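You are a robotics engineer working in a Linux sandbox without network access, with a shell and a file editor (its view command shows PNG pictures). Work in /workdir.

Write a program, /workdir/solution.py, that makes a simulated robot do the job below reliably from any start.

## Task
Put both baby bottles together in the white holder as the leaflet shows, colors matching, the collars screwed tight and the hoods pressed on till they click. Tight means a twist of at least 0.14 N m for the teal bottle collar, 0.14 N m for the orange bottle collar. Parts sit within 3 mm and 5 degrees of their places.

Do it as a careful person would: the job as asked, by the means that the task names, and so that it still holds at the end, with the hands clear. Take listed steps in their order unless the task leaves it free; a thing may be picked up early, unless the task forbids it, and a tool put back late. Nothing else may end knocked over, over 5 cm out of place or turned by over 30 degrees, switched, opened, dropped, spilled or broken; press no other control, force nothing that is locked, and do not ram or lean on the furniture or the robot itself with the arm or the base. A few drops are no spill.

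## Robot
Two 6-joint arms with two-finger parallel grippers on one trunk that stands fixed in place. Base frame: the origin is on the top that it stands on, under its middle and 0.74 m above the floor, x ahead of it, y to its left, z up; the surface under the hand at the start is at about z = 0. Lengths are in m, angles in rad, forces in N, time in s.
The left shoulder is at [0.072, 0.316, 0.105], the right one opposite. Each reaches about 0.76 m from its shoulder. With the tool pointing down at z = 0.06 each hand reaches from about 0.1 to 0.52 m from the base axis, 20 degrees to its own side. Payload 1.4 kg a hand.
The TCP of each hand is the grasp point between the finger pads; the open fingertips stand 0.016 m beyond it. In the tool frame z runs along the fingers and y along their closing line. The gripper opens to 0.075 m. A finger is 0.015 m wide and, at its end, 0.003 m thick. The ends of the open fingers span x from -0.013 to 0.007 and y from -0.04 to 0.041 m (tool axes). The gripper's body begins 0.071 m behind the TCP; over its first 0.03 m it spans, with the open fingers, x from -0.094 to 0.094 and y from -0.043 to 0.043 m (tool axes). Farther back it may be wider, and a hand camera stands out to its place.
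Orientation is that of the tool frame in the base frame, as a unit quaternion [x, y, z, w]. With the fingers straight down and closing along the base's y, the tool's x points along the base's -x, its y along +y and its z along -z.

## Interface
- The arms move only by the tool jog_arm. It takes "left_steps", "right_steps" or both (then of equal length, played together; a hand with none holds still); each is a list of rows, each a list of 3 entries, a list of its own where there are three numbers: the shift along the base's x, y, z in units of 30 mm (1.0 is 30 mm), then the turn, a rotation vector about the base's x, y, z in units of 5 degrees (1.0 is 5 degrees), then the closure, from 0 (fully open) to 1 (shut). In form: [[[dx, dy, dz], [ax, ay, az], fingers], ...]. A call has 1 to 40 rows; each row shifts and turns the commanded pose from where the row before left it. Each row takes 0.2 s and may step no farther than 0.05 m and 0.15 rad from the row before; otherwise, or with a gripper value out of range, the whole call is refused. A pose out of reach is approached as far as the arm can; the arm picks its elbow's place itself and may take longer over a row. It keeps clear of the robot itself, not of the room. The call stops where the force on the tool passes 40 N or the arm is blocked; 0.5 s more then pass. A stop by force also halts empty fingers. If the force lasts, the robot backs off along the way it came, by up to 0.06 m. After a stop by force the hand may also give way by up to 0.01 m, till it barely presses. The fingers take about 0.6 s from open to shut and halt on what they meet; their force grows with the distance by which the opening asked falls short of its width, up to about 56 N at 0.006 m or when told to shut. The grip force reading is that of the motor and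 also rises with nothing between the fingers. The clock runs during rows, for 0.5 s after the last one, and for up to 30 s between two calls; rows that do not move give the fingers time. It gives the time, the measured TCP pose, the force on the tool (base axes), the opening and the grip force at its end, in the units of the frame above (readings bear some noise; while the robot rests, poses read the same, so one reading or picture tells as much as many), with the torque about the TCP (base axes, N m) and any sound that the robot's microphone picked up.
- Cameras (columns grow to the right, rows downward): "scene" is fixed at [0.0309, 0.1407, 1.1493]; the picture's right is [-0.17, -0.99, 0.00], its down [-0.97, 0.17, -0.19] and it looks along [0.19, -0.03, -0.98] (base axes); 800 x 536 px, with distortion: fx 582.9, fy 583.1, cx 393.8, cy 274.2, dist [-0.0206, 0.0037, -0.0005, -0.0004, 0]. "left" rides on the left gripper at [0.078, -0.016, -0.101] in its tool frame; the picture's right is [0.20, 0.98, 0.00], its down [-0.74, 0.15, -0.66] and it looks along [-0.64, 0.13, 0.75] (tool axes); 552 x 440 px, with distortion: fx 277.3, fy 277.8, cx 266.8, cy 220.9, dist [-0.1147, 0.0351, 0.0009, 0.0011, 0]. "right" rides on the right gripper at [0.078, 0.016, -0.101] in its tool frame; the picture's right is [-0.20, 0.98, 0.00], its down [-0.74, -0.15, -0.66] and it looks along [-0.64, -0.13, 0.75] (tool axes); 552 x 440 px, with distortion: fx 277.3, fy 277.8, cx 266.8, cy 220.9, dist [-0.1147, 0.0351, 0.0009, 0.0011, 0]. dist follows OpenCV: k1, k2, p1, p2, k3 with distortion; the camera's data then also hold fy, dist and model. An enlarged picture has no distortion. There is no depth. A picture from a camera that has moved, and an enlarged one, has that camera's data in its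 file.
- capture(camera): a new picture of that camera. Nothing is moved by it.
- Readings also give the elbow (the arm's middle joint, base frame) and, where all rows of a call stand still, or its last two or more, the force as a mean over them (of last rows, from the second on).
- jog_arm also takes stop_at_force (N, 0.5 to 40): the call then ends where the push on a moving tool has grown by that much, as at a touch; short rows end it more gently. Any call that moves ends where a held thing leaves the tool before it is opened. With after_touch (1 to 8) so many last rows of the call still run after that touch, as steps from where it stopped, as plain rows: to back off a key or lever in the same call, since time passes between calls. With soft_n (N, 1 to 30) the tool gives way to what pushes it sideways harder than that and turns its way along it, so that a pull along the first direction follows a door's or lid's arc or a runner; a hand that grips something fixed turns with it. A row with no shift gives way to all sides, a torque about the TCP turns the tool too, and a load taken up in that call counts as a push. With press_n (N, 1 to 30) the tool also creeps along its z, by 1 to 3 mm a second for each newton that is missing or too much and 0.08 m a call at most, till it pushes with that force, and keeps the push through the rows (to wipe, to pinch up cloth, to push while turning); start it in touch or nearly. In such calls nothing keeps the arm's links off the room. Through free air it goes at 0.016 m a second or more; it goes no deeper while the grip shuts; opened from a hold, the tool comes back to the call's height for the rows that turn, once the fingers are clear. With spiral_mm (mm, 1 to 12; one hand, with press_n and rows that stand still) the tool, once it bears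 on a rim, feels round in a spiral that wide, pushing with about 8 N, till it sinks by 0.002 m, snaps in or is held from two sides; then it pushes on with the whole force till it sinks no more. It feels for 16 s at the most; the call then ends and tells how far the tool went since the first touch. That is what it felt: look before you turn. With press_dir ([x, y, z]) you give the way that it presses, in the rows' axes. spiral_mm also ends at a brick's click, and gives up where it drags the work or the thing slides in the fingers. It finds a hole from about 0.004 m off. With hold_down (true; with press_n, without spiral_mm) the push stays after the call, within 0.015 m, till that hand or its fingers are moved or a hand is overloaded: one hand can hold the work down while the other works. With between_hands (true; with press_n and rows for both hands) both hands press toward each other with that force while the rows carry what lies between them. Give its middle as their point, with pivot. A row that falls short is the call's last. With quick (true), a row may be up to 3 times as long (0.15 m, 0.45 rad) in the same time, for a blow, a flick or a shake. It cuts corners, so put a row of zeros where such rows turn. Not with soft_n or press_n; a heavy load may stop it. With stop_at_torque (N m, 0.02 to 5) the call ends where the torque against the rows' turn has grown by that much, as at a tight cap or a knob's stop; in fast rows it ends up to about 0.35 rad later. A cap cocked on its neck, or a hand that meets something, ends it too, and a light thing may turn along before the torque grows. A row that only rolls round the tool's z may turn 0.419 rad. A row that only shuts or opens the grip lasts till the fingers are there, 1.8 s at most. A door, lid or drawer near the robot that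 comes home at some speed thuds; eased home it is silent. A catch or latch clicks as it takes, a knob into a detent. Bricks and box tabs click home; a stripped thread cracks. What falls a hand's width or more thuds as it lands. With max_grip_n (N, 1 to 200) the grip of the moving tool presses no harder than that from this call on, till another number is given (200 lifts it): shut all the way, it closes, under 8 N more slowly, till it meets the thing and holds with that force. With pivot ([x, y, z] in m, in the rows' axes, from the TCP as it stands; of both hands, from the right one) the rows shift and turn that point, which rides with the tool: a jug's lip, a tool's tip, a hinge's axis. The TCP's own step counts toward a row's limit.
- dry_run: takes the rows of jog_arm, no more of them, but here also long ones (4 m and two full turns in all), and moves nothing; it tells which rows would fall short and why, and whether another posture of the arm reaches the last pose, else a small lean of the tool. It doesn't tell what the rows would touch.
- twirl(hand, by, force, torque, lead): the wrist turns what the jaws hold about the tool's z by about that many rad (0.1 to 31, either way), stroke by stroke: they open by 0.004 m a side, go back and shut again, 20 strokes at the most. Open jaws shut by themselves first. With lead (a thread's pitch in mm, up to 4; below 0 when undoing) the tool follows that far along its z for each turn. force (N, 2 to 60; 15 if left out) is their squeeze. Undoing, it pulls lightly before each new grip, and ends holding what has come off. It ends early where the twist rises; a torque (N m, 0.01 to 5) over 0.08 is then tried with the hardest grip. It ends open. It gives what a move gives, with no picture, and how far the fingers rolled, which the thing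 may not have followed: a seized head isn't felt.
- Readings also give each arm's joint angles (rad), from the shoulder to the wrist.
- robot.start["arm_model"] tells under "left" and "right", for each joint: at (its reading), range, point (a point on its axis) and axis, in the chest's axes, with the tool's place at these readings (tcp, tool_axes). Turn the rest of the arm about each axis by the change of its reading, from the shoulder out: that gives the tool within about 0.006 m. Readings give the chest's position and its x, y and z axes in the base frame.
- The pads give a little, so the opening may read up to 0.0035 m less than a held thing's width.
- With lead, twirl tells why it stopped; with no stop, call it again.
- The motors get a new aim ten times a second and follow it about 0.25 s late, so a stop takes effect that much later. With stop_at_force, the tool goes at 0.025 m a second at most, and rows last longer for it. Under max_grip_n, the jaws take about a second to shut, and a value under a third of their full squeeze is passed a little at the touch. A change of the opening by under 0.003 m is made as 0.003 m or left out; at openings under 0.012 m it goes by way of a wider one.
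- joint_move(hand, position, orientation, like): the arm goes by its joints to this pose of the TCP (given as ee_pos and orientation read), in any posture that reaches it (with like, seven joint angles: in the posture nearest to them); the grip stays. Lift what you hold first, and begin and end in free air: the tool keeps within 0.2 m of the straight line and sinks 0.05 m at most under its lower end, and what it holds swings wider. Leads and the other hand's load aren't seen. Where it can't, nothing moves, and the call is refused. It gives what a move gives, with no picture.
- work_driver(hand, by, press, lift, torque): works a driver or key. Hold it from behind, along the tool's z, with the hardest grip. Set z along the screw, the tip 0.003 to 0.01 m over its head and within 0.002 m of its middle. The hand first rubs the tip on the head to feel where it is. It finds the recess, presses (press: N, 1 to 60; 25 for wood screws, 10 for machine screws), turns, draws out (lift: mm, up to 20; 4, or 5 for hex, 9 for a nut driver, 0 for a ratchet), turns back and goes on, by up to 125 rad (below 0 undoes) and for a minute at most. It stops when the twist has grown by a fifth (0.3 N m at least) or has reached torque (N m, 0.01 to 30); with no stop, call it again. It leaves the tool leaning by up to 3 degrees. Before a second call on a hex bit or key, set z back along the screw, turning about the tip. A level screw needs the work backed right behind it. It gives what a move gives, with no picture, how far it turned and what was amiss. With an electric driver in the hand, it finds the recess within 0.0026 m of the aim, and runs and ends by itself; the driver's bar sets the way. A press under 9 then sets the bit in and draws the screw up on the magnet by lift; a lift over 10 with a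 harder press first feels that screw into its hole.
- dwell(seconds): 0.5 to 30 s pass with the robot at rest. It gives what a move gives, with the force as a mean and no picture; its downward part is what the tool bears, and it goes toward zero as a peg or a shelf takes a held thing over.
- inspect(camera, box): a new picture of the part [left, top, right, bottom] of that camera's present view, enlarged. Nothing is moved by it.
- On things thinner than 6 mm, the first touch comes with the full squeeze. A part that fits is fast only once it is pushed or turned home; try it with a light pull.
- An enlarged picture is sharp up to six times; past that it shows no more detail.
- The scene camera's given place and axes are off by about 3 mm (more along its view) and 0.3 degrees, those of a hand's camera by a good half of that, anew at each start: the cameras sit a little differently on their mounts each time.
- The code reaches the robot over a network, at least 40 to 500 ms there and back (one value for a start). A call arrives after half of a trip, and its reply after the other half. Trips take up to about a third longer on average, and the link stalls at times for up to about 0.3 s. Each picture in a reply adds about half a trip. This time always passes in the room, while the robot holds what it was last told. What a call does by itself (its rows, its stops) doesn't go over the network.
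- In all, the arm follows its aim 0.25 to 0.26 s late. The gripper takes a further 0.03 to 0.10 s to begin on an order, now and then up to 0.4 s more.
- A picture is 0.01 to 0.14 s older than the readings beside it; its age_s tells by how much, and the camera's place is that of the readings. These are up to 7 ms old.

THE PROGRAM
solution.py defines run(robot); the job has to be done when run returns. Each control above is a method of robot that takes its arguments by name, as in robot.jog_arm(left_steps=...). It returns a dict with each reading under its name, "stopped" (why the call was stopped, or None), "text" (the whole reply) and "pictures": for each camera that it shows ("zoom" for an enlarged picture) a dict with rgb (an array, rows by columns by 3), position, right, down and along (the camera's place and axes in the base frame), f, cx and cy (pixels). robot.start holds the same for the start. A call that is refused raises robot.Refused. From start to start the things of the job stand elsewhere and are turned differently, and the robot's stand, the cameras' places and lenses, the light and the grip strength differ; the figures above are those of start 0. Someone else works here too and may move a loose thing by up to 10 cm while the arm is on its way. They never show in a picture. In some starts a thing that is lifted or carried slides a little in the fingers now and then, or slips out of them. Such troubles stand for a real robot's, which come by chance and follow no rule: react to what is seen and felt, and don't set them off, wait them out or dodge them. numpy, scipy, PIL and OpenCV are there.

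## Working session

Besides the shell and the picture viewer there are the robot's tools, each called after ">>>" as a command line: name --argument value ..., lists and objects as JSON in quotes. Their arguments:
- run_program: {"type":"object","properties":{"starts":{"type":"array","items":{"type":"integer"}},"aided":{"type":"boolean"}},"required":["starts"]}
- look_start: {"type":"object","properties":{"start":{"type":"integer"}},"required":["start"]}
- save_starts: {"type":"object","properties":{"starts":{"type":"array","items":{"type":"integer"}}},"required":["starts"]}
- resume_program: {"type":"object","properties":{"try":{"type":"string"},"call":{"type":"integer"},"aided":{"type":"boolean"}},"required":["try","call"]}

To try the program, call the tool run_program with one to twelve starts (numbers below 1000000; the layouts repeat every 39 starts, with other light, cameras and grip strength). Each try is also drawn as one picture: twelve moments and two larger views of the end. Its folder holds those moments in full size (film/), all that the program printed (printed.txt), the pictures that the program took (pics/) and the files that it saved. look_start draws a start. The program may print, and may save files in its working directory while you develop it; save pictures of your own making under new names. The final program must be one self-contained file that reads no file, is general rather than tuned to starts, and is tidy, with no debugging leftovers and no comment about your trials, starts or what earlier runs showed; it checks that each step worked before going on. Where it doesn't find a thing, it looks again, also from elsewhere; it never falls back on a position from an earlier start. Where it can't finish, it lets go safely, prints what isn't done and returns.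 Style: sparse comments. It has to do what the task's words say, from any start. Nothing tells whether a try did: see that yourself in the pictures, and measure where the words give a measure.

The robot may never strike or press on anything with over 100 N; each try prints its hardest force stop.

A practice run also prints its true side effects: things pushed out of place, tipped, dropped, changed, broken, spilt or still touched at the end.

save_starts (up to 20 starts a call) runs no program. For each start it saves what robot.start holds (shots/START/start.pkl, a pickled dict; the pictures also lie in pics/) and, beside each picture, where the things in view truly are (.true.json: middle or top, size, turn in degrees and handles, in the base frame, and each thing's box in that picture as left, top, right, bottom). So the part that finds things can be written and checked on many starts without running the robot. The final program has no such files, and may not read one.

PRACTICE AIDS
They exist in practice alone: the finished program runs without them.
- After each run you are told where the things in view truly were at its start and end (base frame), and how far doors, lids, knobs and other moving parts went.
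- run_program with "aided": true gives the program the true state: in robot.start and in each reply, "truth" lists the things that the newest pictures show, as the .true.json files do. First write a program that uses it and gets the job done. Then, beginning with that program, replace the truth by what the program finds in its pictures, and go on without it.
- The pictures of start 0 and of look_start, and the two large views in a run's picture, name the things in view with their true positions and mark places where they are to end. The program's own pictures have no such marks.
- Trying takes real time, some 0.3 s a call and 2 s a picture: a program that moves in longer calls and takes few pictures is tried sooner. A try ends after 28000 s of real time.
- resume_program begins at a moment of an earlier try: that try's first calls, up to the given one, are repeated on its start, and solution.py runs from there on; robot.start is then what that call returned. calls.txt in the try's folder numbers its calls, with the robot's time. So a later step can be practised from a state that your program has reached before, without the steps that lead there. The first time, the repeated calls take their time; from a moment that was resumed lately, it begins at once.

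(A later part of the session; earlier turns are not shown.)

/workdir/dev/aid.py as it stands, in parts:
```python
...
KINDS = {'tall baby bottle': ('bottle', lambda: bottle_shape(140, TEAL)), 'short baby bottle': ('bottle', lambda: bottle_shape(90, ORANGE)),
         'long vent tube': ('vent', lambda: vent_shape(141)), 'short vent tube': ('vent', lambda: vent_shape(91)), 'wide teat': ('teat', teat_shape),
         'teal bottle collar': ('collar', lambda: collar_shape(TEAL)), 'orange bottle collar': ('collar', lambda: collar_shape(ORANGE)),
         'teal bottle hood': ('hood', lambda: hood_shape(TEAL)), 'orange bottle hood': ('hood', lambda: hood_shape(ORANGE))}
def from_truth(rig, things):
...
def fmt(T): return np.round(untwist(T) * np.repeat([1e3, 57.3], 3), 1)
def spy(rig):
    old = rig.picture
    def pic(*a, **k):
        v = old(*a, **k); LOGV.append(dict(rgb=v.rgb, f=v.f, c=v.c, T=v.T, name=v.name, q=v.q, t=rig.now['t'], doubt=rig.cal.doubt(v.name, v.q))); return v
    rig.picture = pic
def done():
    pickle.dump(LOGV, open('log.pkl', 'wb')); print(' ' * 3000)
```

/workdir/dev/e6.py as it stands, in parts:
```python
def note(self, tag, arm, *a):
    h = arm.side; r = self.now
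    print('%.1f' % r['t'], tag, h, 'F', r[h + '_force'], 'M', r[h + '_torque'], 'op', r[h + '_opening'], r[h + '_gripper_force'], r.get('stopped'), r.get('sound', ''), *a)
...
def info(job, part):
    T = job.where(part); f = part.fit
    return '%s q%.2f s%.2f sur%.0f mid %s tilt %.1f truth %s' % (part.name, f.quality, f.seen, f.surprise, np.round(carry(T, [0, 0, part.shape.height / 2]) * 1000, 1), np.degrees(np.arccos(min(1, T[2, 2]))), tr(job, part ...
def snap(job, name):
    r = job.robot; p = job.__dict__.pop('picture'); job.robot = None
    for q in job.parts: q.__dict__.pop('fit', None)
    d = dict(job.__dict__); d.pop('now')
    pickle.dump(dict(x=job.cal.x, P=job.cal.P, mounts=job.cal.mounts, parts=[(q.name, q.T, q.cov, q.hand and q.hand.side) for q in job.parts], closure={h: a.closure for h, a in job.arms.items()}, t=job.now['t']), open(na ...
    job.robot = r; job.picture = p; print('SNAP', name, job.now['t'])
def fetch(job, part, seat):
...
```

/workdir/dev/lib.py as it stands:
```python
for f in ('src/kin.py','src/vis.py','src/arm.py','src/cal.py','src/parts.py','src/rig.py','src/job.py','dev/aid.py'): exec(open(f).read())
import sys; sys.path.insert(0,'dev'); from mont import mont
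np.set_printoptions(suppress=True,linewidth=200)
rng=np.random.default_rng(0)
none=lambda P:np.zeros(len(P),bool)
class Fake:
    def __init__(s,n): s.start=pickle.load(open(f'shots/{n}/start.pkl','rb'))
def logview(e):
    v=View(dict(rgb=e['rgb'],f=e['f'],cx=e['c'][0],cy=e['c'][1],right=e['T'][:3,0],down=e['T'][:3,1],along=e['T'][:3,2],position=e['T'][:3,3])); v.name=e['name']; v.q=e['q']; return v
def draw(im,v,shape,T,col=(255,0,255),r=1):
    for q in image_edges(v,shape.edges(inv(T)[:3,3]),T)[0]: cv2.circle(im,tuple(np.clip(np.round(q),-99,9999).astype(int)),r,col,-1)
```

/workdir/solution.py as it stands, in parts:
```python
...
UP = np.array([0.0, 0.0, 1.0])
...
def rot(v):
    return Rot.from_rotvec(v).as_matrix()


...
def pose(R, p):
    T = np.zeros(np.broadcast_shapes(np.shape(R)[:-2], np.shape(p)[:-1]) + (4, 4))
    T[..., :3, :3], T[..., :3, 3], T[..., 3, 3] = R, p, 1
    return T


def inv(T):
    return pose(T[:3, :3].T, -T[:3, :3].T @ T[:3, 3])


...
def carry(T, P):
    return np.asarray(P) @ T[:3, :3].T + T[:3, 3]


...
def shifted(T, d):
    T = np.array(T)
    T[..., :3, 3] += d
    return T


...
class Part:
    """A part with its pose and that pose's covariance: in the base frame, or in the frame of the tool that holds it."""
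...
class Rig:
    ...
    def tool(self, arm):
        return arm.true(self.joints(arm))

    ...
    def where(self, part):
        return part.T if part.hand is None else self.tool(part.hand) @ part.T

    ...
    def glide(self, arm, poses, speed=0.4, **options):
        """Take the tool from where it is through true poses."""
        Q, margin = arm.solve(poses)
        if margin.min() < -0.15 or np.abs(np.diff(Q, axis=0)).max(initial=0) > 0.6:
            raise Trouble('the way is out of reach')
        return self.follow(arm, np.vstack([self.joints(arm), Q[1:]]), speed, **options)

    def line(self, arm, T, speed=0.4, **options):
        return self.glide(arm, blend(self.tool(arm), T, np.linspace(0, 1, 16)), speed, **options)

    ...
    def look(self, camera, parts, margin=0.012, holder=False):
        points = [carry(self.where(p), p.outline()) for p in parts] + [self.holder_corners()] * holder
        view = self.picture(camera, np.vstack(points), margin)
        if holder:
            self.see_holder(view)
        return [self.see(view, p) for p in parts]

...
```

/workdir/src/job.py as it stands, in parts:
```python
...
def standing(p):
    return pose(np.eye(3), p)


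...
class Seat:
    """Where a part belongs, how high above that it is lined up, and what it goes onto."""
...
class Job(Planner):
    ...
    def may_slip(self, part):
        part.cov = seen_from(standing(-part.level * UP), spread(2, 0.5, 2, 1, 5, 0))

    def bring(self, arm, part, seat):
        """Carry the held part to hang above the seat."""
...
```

View /workdir/v/a.png

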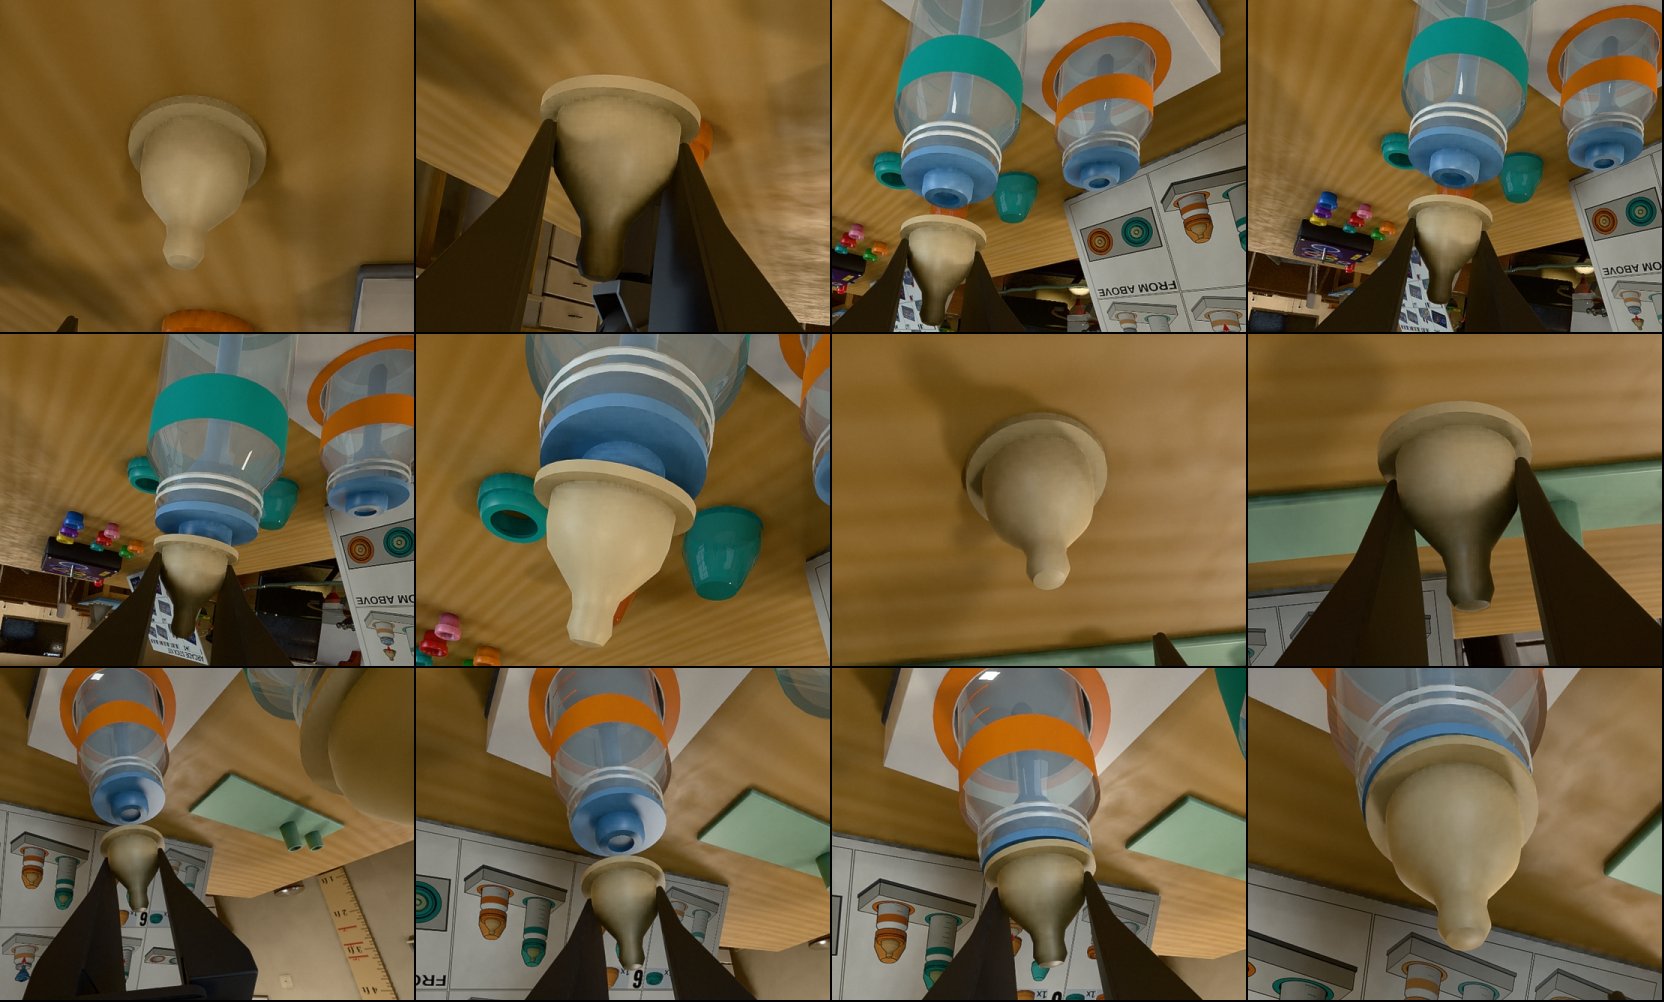

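```bash
cd /workdir; tail -3 runs/012_start15/calls.txt | cut -c1-150
cat > dev/res.sh <<'E'
#!/bin/sh
# res.sh state.pkl script
cd /workdir; python - "$1" <<'P' > dev/_state.py
import sys,base64
print("\nimport base64\nSTATE = pickle.loads(base64.b64decode(%r))\n" % base64.b64encode(open(sys.argv[1],'rb').read()))
P
sed '/^def run(/,$d' dev/e6.py > dev/_e6.py; ./mk src/job.py dev/aid.py dev/_state.py dev/_e6.py dev/resume.py "$2"
E
chmod +x dev/res.sh; cat > dev/resume.py <<'E'
def restore(robot):
    np.set_printoptions(suppress=True)
    pics = {c: robot.capture(camera=c) for c in ('left', 'right', 'scene')}
    class R:
        start = dict(pics['scene'], pictures={c: p['pictures'][c] for c, p in pics.items()})
    job = Job(R); job.robot = robot; spy(job)
    from_truth(job, job.now['truth'])
    job.cal.x, job.cal.P, job.cal.mounts = STATE['x'], STATE['P'], STATE['mounts']
    for h, a in job.arms.items(): a.error = job.cal.x[job.cal.SLOT[h]][:16]; a.closure = STATE['closure'][h]
    job.parts = []
    for name, T, cov, hand in STATE['parts']:
        k, mk = KINDS[name]; p = Part(name, k, mk()); p.T, p.cov, p.hand = T, cov, job.arms.get(hand); job.parts.append(p)
    return job
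def named(job, n, near=None):
    return min((p for p in job.parts if p.name == n), key=lambda p: 0 if near is None else np.linalg.norm((job.where(p)[:3, 3] - near.T[:3, 3])[:2]))
def tt(job, *parts):
    out = []
    for part in parts:
        c = [o for o in job.now['truth'] if o['name'] == getattr(part, 'name', part)]
        if c:
            o = min(c, key=lambda o: np.linalg.norm(np.array(o['centre']) - job.where(part)[:3, 3])) if len(c) > 1 else c[0]
            out.append('%s:%s y%d t%d' % (o['name'].split()[-1][:3], np.round(np.array(o['centre']) * 1000).astype(int), o['yaw'], o['tilt']))
    return ' '.join(out)
def turn_about(job, arm, centre, angle, dz=0.0, speed=0.5, **k):
    T = job.tool(arm); t = np.linspace(0, 1, 20)
    return job.glide(arm, pose(rot(t[:, None] * angle * UP), centre + t[:, None] * dz * UP) @ shifted(T, -centre), speed, **k)
E
cat > dev/e7.py <<'E'
def run(robot):
    job = restore(robot)
    try:
        b = named(job, 'short baby bottle'); v = named(job, 'short vent tube'); t = named(job, 'wide teat', b); c = named(job, 'orange bottle collar')
        seat = lambda: standing(carry(b.T, [0, 0, b.shape.height]) + 0.006 * UP)
        S = Seat(seat(), 0.05, [b, v, t])
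        arm = fetch(job, c, S)
        turn = job.bring(arm, c, S); job.may_slip(c)
        job.look(arm.side, [c, t, b]); job.note('hover', arm, info(job, c), info(job, t), info(job, b))
        mid = np.r_[t.T[:2, 3], 0.096]
        goal = lambda z: pose(turn, mid + z * UP) @ inv(c.T)
        for z in (0.04, 0.02, 0.012, 0.006, 0.003, 0, -0.003, -0.006, -0.009):
            job.line(arm, goal(z), 0.2); job.note('down %.3f' % z, arm, fmt(inv(goal(z)) @ job.where(c) @ inv(c.T)), 'z', round(job.where(c)[2, 3] * 1000 - 96, 1), tt(job, c, t, b))
            if job.where(c)[2, 3] - 0.096 - z > 0.002: break
        job.look(arm.side, [c, t, b]); snap(job, 'on')
        for i in range(5):
            turn_about(job, arm, job.where(c)[:3, 3], -0.2); job.note('turn', arm, 'z', round(job.where(c)[2, 3] * 1000 - 96, 1), tt(job, c, t, b))
            print([l for l in job.now['text'].split('\n') if not l.startswith(('left', 'right', 'chest', 't:'))])
        job.look(arm.side, [c, t, b])
    finally:
        done()
E
dev/res.sh runs/012_start15/teats.pkl dev/e7.py
```

```text
198 332.1 s jog_arm
199 333.5 s dwell
200 333.8 s capture
```

>>> resume_program --try "runs/012_start15" --call 200 --aided true

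```text
start 15: the program crashed; ended at 335 s after 3 calls; force stops 0; side effects: none; picture: runs/013_start15/film.png
truly, at the start (base frame, m): bottle holder middle [0.303, -0.139, 0.016], turned -4.0 degrees; tall baby bottle middle [0.216, 0.207, 0.07], turned 51.0 degrees; long vent tube middle [0.613, 0.223, 0.013], turned -155.0 degrees; wide teat middle [0.159, -0.005, 0.019], turned -171.0 degrees; short baby bottle middle [0.29, -0.019, 0.045], turned -38.0 degrees; short vent tube middle [0.341, 0.317, 0.013], turned 117.0 degrees; wide teat middle [0.271, 0.114, 0.019], turned 171.0 degrees; teal bottle collar middle [0.299, -0.387, 0.01], turned -17.0 degrees; teal bottle hood middle [0.436, -0.323, 0.024], turned -49.0 degrees; orange bottle collar middle [0.116, -0.152, 0.01], turned -176.0 degrees; orange bottle hood middle [0.4, -0.428, 0.024], turned 2.0 degrees; drying stand middle [0.41, 0.135, 0.023], turned -90.0 degrees; leaflet middle [0.603, -0.1, 0.133], turned -90.0 degrees; blue button rim middle [0.245, -0.64, 0.012], turned -90.0 degrees; orange button rim middle [0.385, -0.71, 0.012], turned -90.0 degrees; red button rim middle [0.315, -0.71, 0.012], turned -90.0 degrees
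truly, at the end (base frame, m): bottle holder middle [0.303, -0.139, 0.016], turned -4.0 degrees; tall baby bottle middle [0.25, -0.136, 0.076], turned -12.0 degrees; long vent tube middle [0.251, -0.137, 0.087], turned 40.0 degrees; wide teat middle [0.253, -0.145, 0.172], turned -129.0 degrees; short baby bottle middle [0.356, -0.142, 0.051], turned -22.0 degrees; short vent tube middle [0.357, -0.141, 0.062], turned -14.0 degrees; wide teat middle [0.357, -0.14, 0.118], turned -159.0 degrees; teal bottle collar middle [0.299, -0.387, 0.01], turned -17.0 degrees; teal bottle hood middle [0.436, -0.323, 0.024], turned -49.0 degrees; orange bottle collar middle [0.116, -0.152, 0.01], turned -176.0 degrees; orange bottle hood middle [0.4, -0.428, 0.024], turned 2.0 degrees; blue button rim middle [0.245, -0.64, 0.012], turned -90.0 degrees; pink button rim middle [0.315, -0.64, 0.012], turned -90.0 degrees; purple button rim middle [0.245, -0.71, 0.012], turned -90.0 degrees; red button rim middle [0.315, -0.71, 0.012], turned -90.0 degrees; orange button rim middle [0.385, -0.71, 0.012], turned -90.0 degrees
Traceback (most recent call last):
  File "solution.py", line 1184, in run
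    job = restore(robot)
  File "solution.py", line 1162, in restore
    job = Job(R); job.robot = robot; spy(job)
  File "solution.py", line 730, in __init__
    mounts = {side: inv(self.reading(arm)) @ self.lens[side].T for side, arm in self.arms.items()}
                        ~~~~~~~~~~~~^^^^^
  File "solution.py", line 742, in reading
    return pose(Rot.from_quat(self.now[arm.side + '_orientation']).as_matrix(), self.now[arm.side + '_ee_pos'])
                              ~~~~~~~~^^^^^^^^^^^^^^^^^^^^^^^^^^^
KeyError: 'left_orientation'
```

```bash
cd /workdir; sed -i "s#start = dict(pics\['scene'\], pictures#start = dict(robot.dwell(seconds=0.5), pictures#" dev/resume.py; dev/res.sh runs/012_start15/teats.pkl dev/e7.py; cat > pr <<'E'
#!/bin/sh
grep -v '^ *$' /workdir/runs/$1*/printed.txt | sed 's/ None / /; s/ baby bottle//g; s/ bottle / /g; s/  */ /g' | cut -c1-${2:-260}
E
chmod +x pr
```

```text
(no output)
```

>>> resume_program --try "runs/012_start15" --call 200 --aided true

```text
start 15: the program ran to its end; ended at 385 s after 32 calls; force stops 0; side effects: wb collar orange is still touched; picture: runs/014_start15/film.png
truly, at the start (base frame, m): bottle holder middle [0.303, -0.139, 0.016], turned -4.0 degrees; tall baby bottle middle [0.216, 0.207, 0.07], turned 51.0 degrees; long vent tube middle [0.613, 0.223, 0.013], turned -155.0 degrees; wide teat middle [0.159, -0.005, 0.019], turned -171.0 degrees; short baby bottle middle [0.29, -0.019, 0.045], turned -38.0 degrees; short vent tube middle [0.341, 0.317, 0.013], turned 117.0 degrees; wide teat middle [0.271, 0.114, 0.019], turned 171.0 degrees; teal bottle collar middle [0.299, -0.387, 0.01], turned -17.0 degrees; teal bottle hood middle [0.436, -0.323, 0.024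], turned -49.0 degrees; orange bottle collar middle [0.116, -0.152, 0.01], turned -176.0 degrees; orange bottle hood middle [0.4, -0.428, 0.024], turned 2.0 degrees; drying stand middle [0.41, 0.135, 0.023], turned -90.0 degrees; leaflet middle [0.603, -0.1, 0.133], turned -90.0 degrees; blue button rim middle [0.245, -0.64, 0.012], turned -90.0 degrees; orange button rim middle [0.385, -0.71, 0.012], turned -90.0 degrees; red button rim middle [0.315, -0.71, 0.012], turned -90.0 degrees
truly, at the end (base frame, m): bottle holder middle [0.303, -0.139, 0.016], turned -4.0 degrees; tall baby bottle middle [0.25, -0.136, 0.076], turned -12.0 degrees; long vent tube middle [0.251, -0.137, 0.087], turned 40.0 degrees; wide teat middle [0.253, -0.145, 0.172], turned -129.0 degrees; short baby bottle middle [0.357, -0.142, 0.051], turned -22.0 degrees; short vent tube middle [0.357, -0.143, 0.061], turned -22.0 degrees; wide teat middle [0.357, -0.142, 0.118], turned -167.0 degrees; teal bottle collar middle [0.299, -0.387, 0.01], turned -17.0 degrees; teal bottle hood middle [0.436, -0.323, 0.024], turned -49.0 degrees; orange bottle collar middle [0.356, -0.14, 0.112], turned -152.0 degrees; orange bottle hood middle [0.4, -0.428, 0.024], turned 2.0 degrees; leaflet middle [0.603, -0.1, 0.133], turned -90.0 degrees; drying stand middle [0.41, 0.135, 0.023], turned -90.0 degrees; blue button rim middle [0.245, -0.64, 0.012], turned -90.0 degrees; pink button rim middle [0.315, -0.64, 0.012], turned -90.0 degrees; purple button rim middle [0.245, -0.71, 0.012], turned -90.0 degrees
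```

```bash
cd /workdir; ./pr 014 360
```

```text
PLAN orange collar left 40.0 False
353.1 grip left F [1.0, -2.1, 2.3] M [0.14, -0.02, 0.03] op 0.0548 16.8 [-1.1 -0.2 0.8 0.1 -0.2 0. ]
 orange collar q0.70 s1.00 sur4 mid [ 116.9 -153.7 45. ] tilt 0.4 truth ([0.118, -0.152, 0.046], 0)
356.3 held left F [0.5, -1.0, -0.8] M [0.0, 0.02, -0.01] op 0.0548 16.7 orange collar q0.61 s0.91 sur1 mid [ 115.8 -155.2 46.5] tilt 0.6 truth ([0.118, -0.152, 0.046], 0) [ 6.5 -0.4 16.4 0.1 -140.1 -0. ]
364.3 hover left F [-0.2, 0.2, 0.6] M [0.03, 0.02, -0.04] op 0.0548 16.7 orange collar q0.47 s0.90 sur0 mid [ 358.4 -140.7 163.4] tilt 1.2 truth ([0.356, -0.14, 0.165], 1) wide teat q0.42 s1.00 sur11 mid [ 356.3 -141.9 117.9] tilt 0.6 truth ([0.357, -0.14, 0.118], 0) short q0.36 s0.37 sur1 mid [ 357.7 -140.7 50.7] tilt 0.1 truth ([0.356, -0.142, 0.051], 0)
366.6 down 0.040 left F [3.8, -6.1, 2.0] M [0.05, 0.01, 0.01] op 0.0548 17.1 [ 0.3 0.2 2.8 -0. 0.5 0. ] z 37.6 col:[ 357 -141 144] y-95 t0 tea:[ 357 -140 118] y-159 t0 bot:[ 356 -142 51] y-22 t0
368.4 down 0.020 left F [1.9, -2.1, 1.2] M [0.03, 0.05, 0.02] op 0.0548 16.5 [-0.4 0.5 0.1 0.1 -0.1 -0.2] z 20.2 col:[ 355 -141 127] y-95 t1 tea:[ 357 -140 118] y-159 t0 bot:[ 356 -142 51] y-22 t0
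369.9 down 0.012 left F [2.4, -2.6, 1.3] M [0.01, 0.02, 0.0] op 0.0548 17.1 [ 0.1 -0.1 -0.1 0. -0. -0. ] z 12.0 col:[ 355 -140 119] y-95 t1 tea:[ 357 -140 118] y-159 t0 bot:[ 356 -142 51] y-22 t0
370.9 down 0.006 left F [2.6, -3.0, 1.0] M [0.02, 0.05, -0.04] op 0.0548 16.8 [ 1. -0.3 0.8 -0. -0.2 -0.1] z 4.7 col:[ 355 -140 112] y-95 t1 tea:[ 357 -140 118] y-159 t0 bot:[ 356 -142 51] y-22 t0
371.8 down 0.003 left F [0.8, -0.4, 1.3] M [0.05, -0.01, -0.02] op 0.0548 16.8 [-1.5 0.1 -1.6 -0. -0. -0.1] z 5.2 col:[ 355 -140 112] y-95 t1 tea:[ 357 -140 118] y-159 t0 bot:[ 356 -142 51] y-22 t0
SNAP on 373.2
375.7 turn left F [0.1, -1.4, 0.1] M [0.0, -0.03, 0.05] op 0.0548 16.8 z 4.3 col:[ 354 -142 111] y-106 t1 tea:[ 357 -142 118] y-166 t0 bot:[ 357 -142 51] y-22 t0
[]
377.6 turn left F [-3.0, 3.2, -1.0] M [0.01, 0.01, 0.05] op 0.0548 16.9 z 5.7 col:[ 355 -141 112] y-118 t1 tea:[ 357 -142 118] y-167 t0 bot:[ 357 -142 51] y-22 t0
[]
379.6 turn left F [3.7, -4.6, 2.1] M [0.03, -0.02, 0.02] op 0.0548 16.8 z 5.8 col:[ 356 -140 112] y-129 t1 tea:[ 357 -142 118] y-167 t0 bot:[ 357 -142 51] y-22 t0
[]
381.6 turn left F [-3.7, 3.9, -1.2] M [-0.01, -0.05, 0.07] op 0.0548 17.6 z 4.4 col:[ 356 -140 111] y-141 t1 tea:[ 357 -142 118] y-167 t0 bot:[ 357 -142 51] y-22 t0
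[]
383.5 turn left F [-2.7, 2.9, -1.5] M [0.01, -0.04, 0.02] op 0.0548 16.9 z 5.4 col:[ 356 -140 112] y-152 t1 tea:[ 357 -142 118] y-167 t0 bot:[ 357 -142 51] y-22 t0
[]
```

```bash
cd /workdir && wc -l src/*.py dev/*.py && cat src/kin.py src/vis.py
```

```text
   211 src/arm.py
    74 src/cal.py
   146 src/job.py
    97 src/kin.py
    69 src/parts.py
   222 src/rig.py
   256 src/vis.py
    44 dev/_e6.py
     4 dev/_state.py
    33 dev/aid.py
    46 dev/cal1.py
    18 dev/cal2.py
    28 dev/cal3.py
    29 dev/cal4.py
    23 dev/col.py
    40 dev/e1.py
    19 dev/e2.py
    36 dev/e3.py
    47 dev/e4.py
    21 dev/e5.py
    70 dev/e6.py
    21 dev/e7.py
    23 dev/g1.py
    23 dev/g2.py
    11 dev/lib.py
    13 dev/mont.py
    11 dev/mont2.py
    46 dev/prof.py
    26 dev/resume.py
    12 dev/show.py
    12 dev/stats.py
    11 dev/tk.py
    26 dev/tp.py
    69 dev/util.py
  1837 total
import numpy as np
import cv2
from scipy.spatial.transform import Rotation as Rot

UP = np.array([0.0, 0.0, 1.0])


def unit(v):
    v = np.asarray(v, float)
    return v / np.maximum(np.linalg.norm(v, axis=-1, keepdims=True), 1e-12)


def rot(v):
    return Rot.from_rotvec(v).as_matrix()


def rotvec(R):
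    return Rot.from_matrix(R).as_rotvec()


def pose(R, p):
    T = np.zeros(np.broadcast_shapes(np.shape(R)[:-2], np.shape(p)[:-1]) + (4, 4))
    T[..., :3, :3], T[..., :3, 3], T[..., 3, 3] = R, p, 1
    return T


def inv(T):
    return pose(T[:3, :3].T, -T[:3, :3].T @ T[:3, 3])


def tool_axes(heading, tilt=0.0):
    """Closing line level; the fingers lean from straight down toward the heading."""
    return rot(np.multiply.outer(heading, UP)) @ rot(np.multiply.outer(tilt, [0, -1, 0])) @ np.diag([-1.0, 1.0, -1.0])


class Kin:
    UPPER, FORE, BEND, WRIST, HAND, CRANK = 0.264, 0.25224, 0.24017, 0.074, 0.1663, 0.044
    LO = np.array([-2.583, -1.536, 0.035, -1.536, 0.035, -2.059])
    HI = np.array([3.019, 2.059, 3.054, 1.536, 3.107, 2.059])

    def __init__(self, side):
        self.s = 1.0 if side == 'right' else -1.0
        self.base = np.array([0.06, -0.3 * self.s, 0.105])

    def chain(self, q):
        """Joint points, joint axes and tool pose for joint angles q (..., 6)."""
        q = np.asarray(q, float)
        a = self.s * q[..., 0]
        zero = np.zeros_like(a)
        out = np.stack([np.cos(a), np.sin(a), zero], -1)
        lat = np.stack([-np.sin(a), np.cos(a), zero], -1)
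        ray = lambda t: out * np.sin(t)[..., None] + UP * np.cos(t)[..., None]
        sh = self.base + 0.02 * out
        el = sh + self.UPPER * ray(q[..., 1])
        w4 = el + self.FORE * ray(q[..., 1] + q[..., 2] - self.BEND)
        phi = q[..., 1] + q[..., 2] + q[..., 3]
        d, n = ray(phi), ray(phi + np.pi / 2)
        w5 = w4 + self.WRIST * d
        b = (self.s * (q[..., 4] - np.pi / 2))[..., None]
        z = d * np.cos(b) - lat * np.sin(b)
        y0 = lat * np.cos(b) + d * np.sin(b)
        c = (self.s * q[..., 5])[..., None]
        x = n * np.cos(c) + y0 * np.sin(c)
        R = np.stack([x, np.cross(z, x), z], -1)
        p = w5 + self.HAND * z + self.CRANK * x
        points = np.stack([self.base + 0 * sh, sh, el, w4, w5, w5], -2)
        axes = np.stack([self.s * UP + 0 * sh, lat, lat, lat, self.s * n, self.s * z], -2)
        return points, axes, R, p

    def fk(self, q):
        return pose(*self.chain(q)[2:])

    def ik(self, R, p):
        """Joint angles (..., 6) with the elbow up, and the margin to the nearest limit."""
        R, p = np.asarray(R, float), np.asarray(p, float)
        x, z = R[..., 0], R[..., 2]
        w = p - self.HAND * z - self.CRANK * x - self.base
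        a = np.arctan2(w[..., 1], w[..., 0])
        zero = np.zeros_like(a)
        out = np.stack([np.cos(a), np.sin(a), zero], -1)
        lat = np.stack([-np.sin(a), np.cos(a), zero], -1)
        dot = lambda u, v: np.sum(u * v, -1)
        b = -np.arcsin(np.clip(dot(z, lat), -1, 1))
        phi = (np.arctan2(dot(z, out), z[..., 2] + zero) + 0.8) % (2 * np.pi) - 0.8
        d = out * np.sin(phi)[..., None] + UP * np.cos(phi)[..., None]
        n = out * np.cos(phi)[..., None] - UP * np.sin(phi)[..., None]
        y0 = lat * np.cos(b)[..., None] + d * np.sin(b)[..., None]
        c = np.arctan2(dot(x, y0), dot(x, n))
        r = dot(w, out) - 0.02 - self.WRIST * np.sin(phi)
        h = w[..., 2] - self.WRIST * np.cos(phi)
        cos = (r * r + h * h - self.UPPER ** 2 - self.FORE ** 2) / (2 * self.UPPER * self.FORE)
        e = np.arccos(np.clip(cos, -1, 1))
        q2 = np.arctan2(r, h) - np.arctan2(self.FORE * np.sin(e), self.UPPER + self.FORE * np.cos(e))
        q3 = e + self.BEND
        q = np.stack([self.s * a, q2, q3, phi - q2 - q3, np.pi / 2 + self.s * b, self.s * c], -1)
        margin = np.minimum(q - self.LO, self.HI - q).min(-1)
        return q, np.minimum(margin, np.where(np.abs(cos) < 1, e - 0.3, -1.0))


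TINT = np.array([[0, 0, 0], [-.75, .45, .45], [.7, 0, -.7], [-.65, 0, .75], [0, .3, .95], [-.4, .2, .9]])
ANY, TEAL, ORANGE, BLUE, WHITE, CREAM = range(6)


def twist(x):
    return pose(rot(x[3:]), x[:3])


def untwist(T):
    return np.r_[T[:3, 3], rotvec(T[:3, :3])]


def carry(T, P):
    return np.asarray(P) @ T[:3, :3].T + T[:3, 3]


class View:
    """An undistorted picture with its camera."""

    def __init__(self, pic):
        self.rgb, self.f, self.c = pic['rgb'], pic['f'], np.array([pic['cx'], pic['cy']])
        self.h, self.w = self.rgb.shape[:2]
        self.k = pic.get('dist')
        if self.k is not None:
            K = lambda fy: np.array([[self.f, 0, self.c[0]], [0, fy, self.c[1]], [0, 0, 1]])
            self.rgb = cv2.undistort(self.rgb, K(pic['fy']), np.asarray(self.k, float), None, K(self.f))
        u, _, vt = np.linalg.svd(np.stack([pic['right'], pic['down'], pic['along']], 1))
        self.T = pose(u @ vt, pic['position'])
        self.blurs = {}

    def soft(self, sigma):
        if sigma not in self.blurs:
            self.blurs[sigma] = cv2.GaussianBlur(self.rgb.astype(np.float32), (0, 0), sigma) + 12
        return self.blurs[sigma]

    def logs(self, sigma):
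        return np.log(self.soft(sigma))

    def pixel(self, C):
        return self.f * C[..., :2] / np.maximum(C[..., 2:], 1e-3) + self.c

    def distort(self, uv):
        r2 = np.minimum(np.sum((uv - self.c) ** 2, -1, keepdims=True) / self.f ** 2, 2)
        return uv if self.k is None else self.c + (uv - self.c) * (1 + self.k[0] * r2 + self.k[1] * r2 ** 2)

    def project(self, P):
        return self.pixel(carry(inv(self.T), P))

    def inside(self, uv, edge=2):
        return (uv[..., 0] > edge) & (uv[..., 0] < self.w - 1 - edge) & (uv[..., 1] > edge) & (uv[..., 1] < self.h - 1 - edge)

    def at_height(self, uv, z):
        d = np.concatenate([(np.asarray(uv, float) - self.c) / self.f, np.ones(np.shape(uv)[:-1] + (1,))], -1) @ self.T[:3, :3].T
        return self.T[:3, 3] + d * ((z - self.T[2, 3]) / d[..., 2:])


def sample(image, uv):
    uv = uv.astype(np.float32)
    return cv2.remap(image, uv[..., 0], uv[..., 1], cv2.INTER_LINEAR, borderMode=cv2.BORDER_REPLICATE)


def circle_edge(r, z, tint, sign=1, n=48, centre=(0, 0)):
    """Edge samples: point, tangent, direction away from the tinted side, tint."""
    a = (np.arange(n) + 0.5) * 2 * np.pi / n
    out = np.stack([np.cos(a), np.sin(a), 0 * a], 1)
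    return np.c_[r * out + [centre[0], centre[1], z], np.cross(UP, out), sign * out, np.full(n, tint)]


def line_edge(a, b, out, tint, n):
    a, b = np.asarray(a, float), np.asarray(b, float)
    t = ((np.arange(n) + 0.5) / n)[:, None]
    return np.c_[a + (b - a) * t, np.tile(np.r_[unit(b - a), out, tint], (n, 1))]


class Holder:
    HALF, TOP, HOLE, RING, BORE = (0.0996, 0.0476), 0.032, 0.052, 0.0377, 0.0305

    def edges(self, eye):
        (a, b), z = self.HALF, self.TOP
        E = []
        for x, tint in ((-self.HOLE, TEAL), (self.HOLE, ORANGE)):
            E += [circle_edge(self.RING, z, tint, 1, 48, (x, 0)), circle_edge(self.BORE, z, tint, -1, 32, (x, 0))]
        for s in (-1, 1):
            if s * eye[1] < b:
                E.append(line_edge([-a, s * b, z], [a, s * b, z], [0, s, 0], WHITE, 40))
            if s * eye[0] < a:
                E.append(line_edge([s * a, -b, z], [s * a, b, z], [s, 0, 0], WHITE, 20))
        return np.vstack(E)

    def hides(self, eye, P, reach, grow):
        """Whether the points lie below the top and behind or inside the block."""
        d = P - eye
        ta, tb = (np.array([[-self.HALF[0], -self.HALF[1], 0], [*self.HALF, self.TOP + grow]])[:, None] - eye) / (d + 1e-12)
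        return np.minimum(ta, tb).max(1) < np.minimum(np.maximum(ta, tb).min(1), reach)


class Lathe:
    """A solid of revolution; profile and rings (r, z, tint, side of the tint) in mm."""

    def __init__(self, profile, tint, rings=()):
        P = np.array(profile, float) / 1000
        self.P = np.vstack([[0, P[0, 1]], P, [0, P[-1, 1]]])
        self.step = np.diff(self.P, axis=0)
        self.normal = unit(self.step[:, ::-1] * [1, -1])
        self.tint = np.broadcast_to(tint, len(self.step))
        self.rings, self.radius, self.height = rings, P[:, 0].max(), P[-1, 1]

    def hides(self, eye, P, reach=1.0, grow=0.0):
        """Whether the rays from the eye to P, times reach, pass through the solid."""
        d = (P - eye)[:, None]
        keep = self.step[:, 1] > 0
        (r, z), (dr, dz) = self.P[:-1][keep].T, self.step[keep].T
        rise = np.where(np.abs(d[..., 2]) < 1e-9, 1e-9, d[..., 2])
        ta, tb = (z - eye[2]) / rise, (z + dz - eye[2]) / rise
        lo, hi = np.maximum(np.minimum(ta, tb), 0), np.minimum(np.maximum(ta, tb), np.reshape(reach, (-1, 1)))
        r0, r1 = r + grow + dr / dz * (eye[2] - z), dr / dz * rise
        a, b, c = np.sum(d[..., :2] ** 2, -1) - r1 ** 2, d[..., :2] @ eye[:2] - r0 * r1, eye[:2] @ eye[:2] - r0 ** 2
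        mid = np.clip(-b / np.where(np.abs(a) < 1e-12, 1e-12, a), lo, hi)
        least = np.minimum.reduce([(a * t + 2 * b) * t + c for t in (lo, hi, mid)])
        return ((least < 0) & (lo < hi)).any(1)

    def edges(self, eye):
        E, rho, phi = [], np.hypot(*eye[:2]) + 1e-9, np.arctan2(eye[1], eye[0])
        facing = lambda C, n: n[0] * np.sum((eye - C[:, :3]) * C[:, 6:9], 1) + n[1] * (eye[2] - C[:, 2]) > 0
        for i in range(1, len(self.step)):
            (r, z), na, nb = self.P[i], self.normal[i - 1], self.normal[i]
            if na[0] * nb[1] - na[1] * nb[0] > 0:
                C = circle_edge(r, z, min(self.tint[i - 1:i + 1]), 1, int(r / 0.0005) + 8)
                C = C[facing(C, na) != facing(C, nb)]
                C[:, 6:9] = unit(C[:, 6:9] * (na + nb)[0] + UP * (na + nb)[1])
                E.append(C)
            if nb[0] > 0 and abs(cos := (r - nb[1] * (eye[2] - z) / nb[0]) / rho) < 1:
                for a in (phi - np.arccos(cos), phi + np.arccos(cos)):
                    spun = lambda p: [p[0] * np.cos(a), p[0] * np.sin(a), p[1]]
                    n = int(np.linalg.norm(self.step[i]) / 0.003) + 1
                    E.append(line_edge(spun(self.P[i]), spun(self.P[i + 1]), spun(nb), self.tint[i], n))
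        E = np.vstack(E)
        ray = unit(E[:, :3] - eye)
        out = unit(np.cross(ray, E[:, 3:6]))
        out *= np.sign(np.sum(out * E[:, 6:9], 1))[:, None]
        E = [E[~self.hides(eye, E[:, :3] + 0.0004 * out, 3.0)]]
        for r, z, tint, side in self.rings:
            C = circle_edge(r / 1000, z / 1000, tint, -1, int(r * 2) + 8)
            if side:
                C[:, 6:9] = -side * UP
            E.append(C[~self.hides(eye, C[:, :3] + 0.0015 * unit(eye - C[:, :3]))])
        return np.vstack(E)


def image_edges(view, E, T):
    """Pixel, outward normal and camera point of edge samples E of a body at T in the camera frame."""
    C = carry(T, E[:, :3])
    uv = view.pixel(C)
    t = unit(view.pixel(C + 1e-4 * E[:, 3:6] @ T[:3, :3].T) - uv)
    n = np.stack([t[:, 1], -t[:, 0]], 1)
    away = view.pixel(C + 1e-4 * E[:, 6:9] @ T[:3, :3].T) - uv
    return uv, n * np.where(np.sum(n * away, 1) < 0, -1, 1)[:, None], C


def responses(view, uv, n, tint, step, half):
    """Edge strength along each normal at offsets -half..half steps."""
    sigma = 0.8 if step < 1.5 else 2 ** round(np.log2(step * 0.6))
    s = np.arange(-half - 4, half + 5) * step
    t = np.stack([-n[:, 1], n[:, 0]], 1) * 1.5 * step
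    line = uv[:, None] + n[:, None] * s[None, :, None]
    col = sum(sample(view.soft(sigma), line + k * t[:, None]) for k in (-1, 0, 1)) / 3
    d = 2 * (col[:, 3:-5] - col[:, 5:-3]) / (col[:, :-8] + col[:, 8:])
    signed = np.einsum('nkc,nc->nk', d, TINT[tint])
    r = np.where((tint == ANY)[:, None], 0.7 * np.linalg.norm(d, axis=2), signed)
    return r * view.inside(line[:, 4:-4])


def find_edges(view, uv, n, tint, step, half):
    """Offset in pixels of the likeliest edge on each normal, and its weight."""
    r = responses(view, uv, n, tint, step, half)
    k = np.arange(-half, half + 1)
    peak = np.zeros_like(r, bool)
    peak[:, 1:-1] = (r[:, 1:-1] >= r[:, :-2]) & (r[:, 1:-1] > r[:, 2:])
    strength = np.clip(r, 0, None) ** 2
    strength = strength / (strength + 0.12 ** 2)
    i = np.clip(np.argmax(peak * strength * np.exp(-(k / half) ** 2), 1), 1, 2 * half - 1)
    rows = np.arange(len(r))
    lo, mid, hi = r[rows, i - 1], r[rows, i], r[rows, i + 1]
    shift = np.clip(0.5 * (lo - hi) / np.minimum(lo - 2 * mid + hi, -1e-6), -0.5, 0.5)
    return (k[i] + shift) * step, peak[rows, i] * strength[rows, i]


def edge_jacobian(view, C, n, T):
    """Change of the normal offsets with a small twist of the body in its own frame."""
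    g = np.c_[n, -np.sum(n * C[:, :2], 1) / C[:, 2]] * (view.f / C[:, 2:]) @ T[:3, :3]
    return np.c_[g, np.cross(carry(inv(T), C), g)]


def search(view, E, T, cov, rng, keep=3):
    """The poses near T, within its covariance, whose outline best follows the picture's edges."""
    E = E[::len(E) // 130 + 1]
    uv, n, C = image_edges(view, E, T)
    val, vec = np.linalg.eigh(cov)
    root = vec * np.sqrt(np.clip(val, 0, None))
    _, reach, axes = np.linalg.svd(edge_jacobian(view, C, n, T) @ root / np.sqrt(len(E)), full_matrices=False)
    blur = float(np.clip(2 ** np.round(np.log2(reach[0] / 3 + 1e-3)), 1, 8))
    active = reach > blur / 2
    Z, tint = rng.normal(0, 1.3, (1500, 6)) * active, TINT[E[:, 9].astype(int)].astype(np.float32)
    for _ in range(3):
        X = Z @ axes @ root.T
        P = view.pixel(carry(T, E[:, :3] @ np.swapaxes(rot(X[:, 3:]), 1, 2) + X[:, None, :3]))
        step = sample(view.logs(blur), P - 1.3 * blur * n) - sample(view.logs(blur), P + 1.3 * blur * n)
        r = np.clip(np.einsum('hnc,nc->hn', step, tint), 0, None) * view.inside(P)
        score = np.mean(r / (r + 0.15), 1) - 0.002 * np.sum(Z ** 2, 1)
        best = []
        for _ in range(keep):
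            best.append(np.argmax(score))
            score[np.linalg.norm((Z - Z[best[-1]]) * reach, axis=1) < 2 * blur] -= 1
        Z = np.repeat(Z[best], 150, 0)
        Z += rng.normal(0, 1, Z.shape) * np.minimum(blur / (reach + 1e-6), 0.7) * (np.arange(len(Z)) % 150 > 0)[:, None]
        blur = max(blur / 2, 1.0)
    return X[best]


class Fit:
    """Pose of a shape in the camera frame from a prior (T, cov), with what the picture alone says about it."""

    def __init__(self, view, shape, T, cov, hidden, rng):
        self.view, self.shape, self.prior, self.cov, self.hidden = view, shape, T, cov + np.eye(6) * 1e-10, hidden
        self.T, self.quality, self.seen, self.surprise = T, 0.0, 0.0, 0.0
        E, share = self.visible(T)
        if len(E) >= 15:
            tries = [self.refine(x) for x in search(view, E, T, cov, rng)]
            self.T, self.quality, self.seen, self.surprise, self.info = max(tries, key=lambda t: t[1] * t[2] - 0.002 * t[3])

    def visible(self, T):
        E = self.shape.edges(inv(T)[:3, 3])
        C = carry(T, E[:, :3])
        good = self.view.inside(self.view.pixel(C), 4) & (C[:, 2] > 0.02) & ~self.hidden(carry(self.view.T, C))
        return E[good], good.mean()

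    def refine(self, x):
        stiff = np.linalg.inv(self.cov)
        for i, step in enumerate((2, 2, 1.4, 1, 1)):
            T = self.prior @ twist(x)
            if i in (0, 2):
                E, share = self.visible(T)
            if len(E) < 15:
                return T, 0.0, share, 0.0, np.zeros((6, 6))
            uv, n, C = image_edges(self.view, E, T)
            d, w = find_edges(self.view, uv, n, E[:, 9].astype(int), step, 4)
            J, dx = edge_jacobian(self.view, C, n, T), np.zeros(6)
            for scale in (2, 1.4, 1, 1):
                weight = w / (1 + ((d - J @ dx) / (1.3 * step * scale)) ** 2) ** 2
                info = J.T @ (J * weight[:, None]) / 1.5
                dx = np.linalg.solve(info + stiff, J.T @ (weight * d) / 1.5 - stiff @ x)
            x = untwist(twist(x) @ twist(dx))
        quality = np.mean(np.minimum(2 * w, 1) * (np.abs(d - J @ dx) < 1.5))
        return self.prior @ twist(x), quality, share, x @ stiff @ x, info
```

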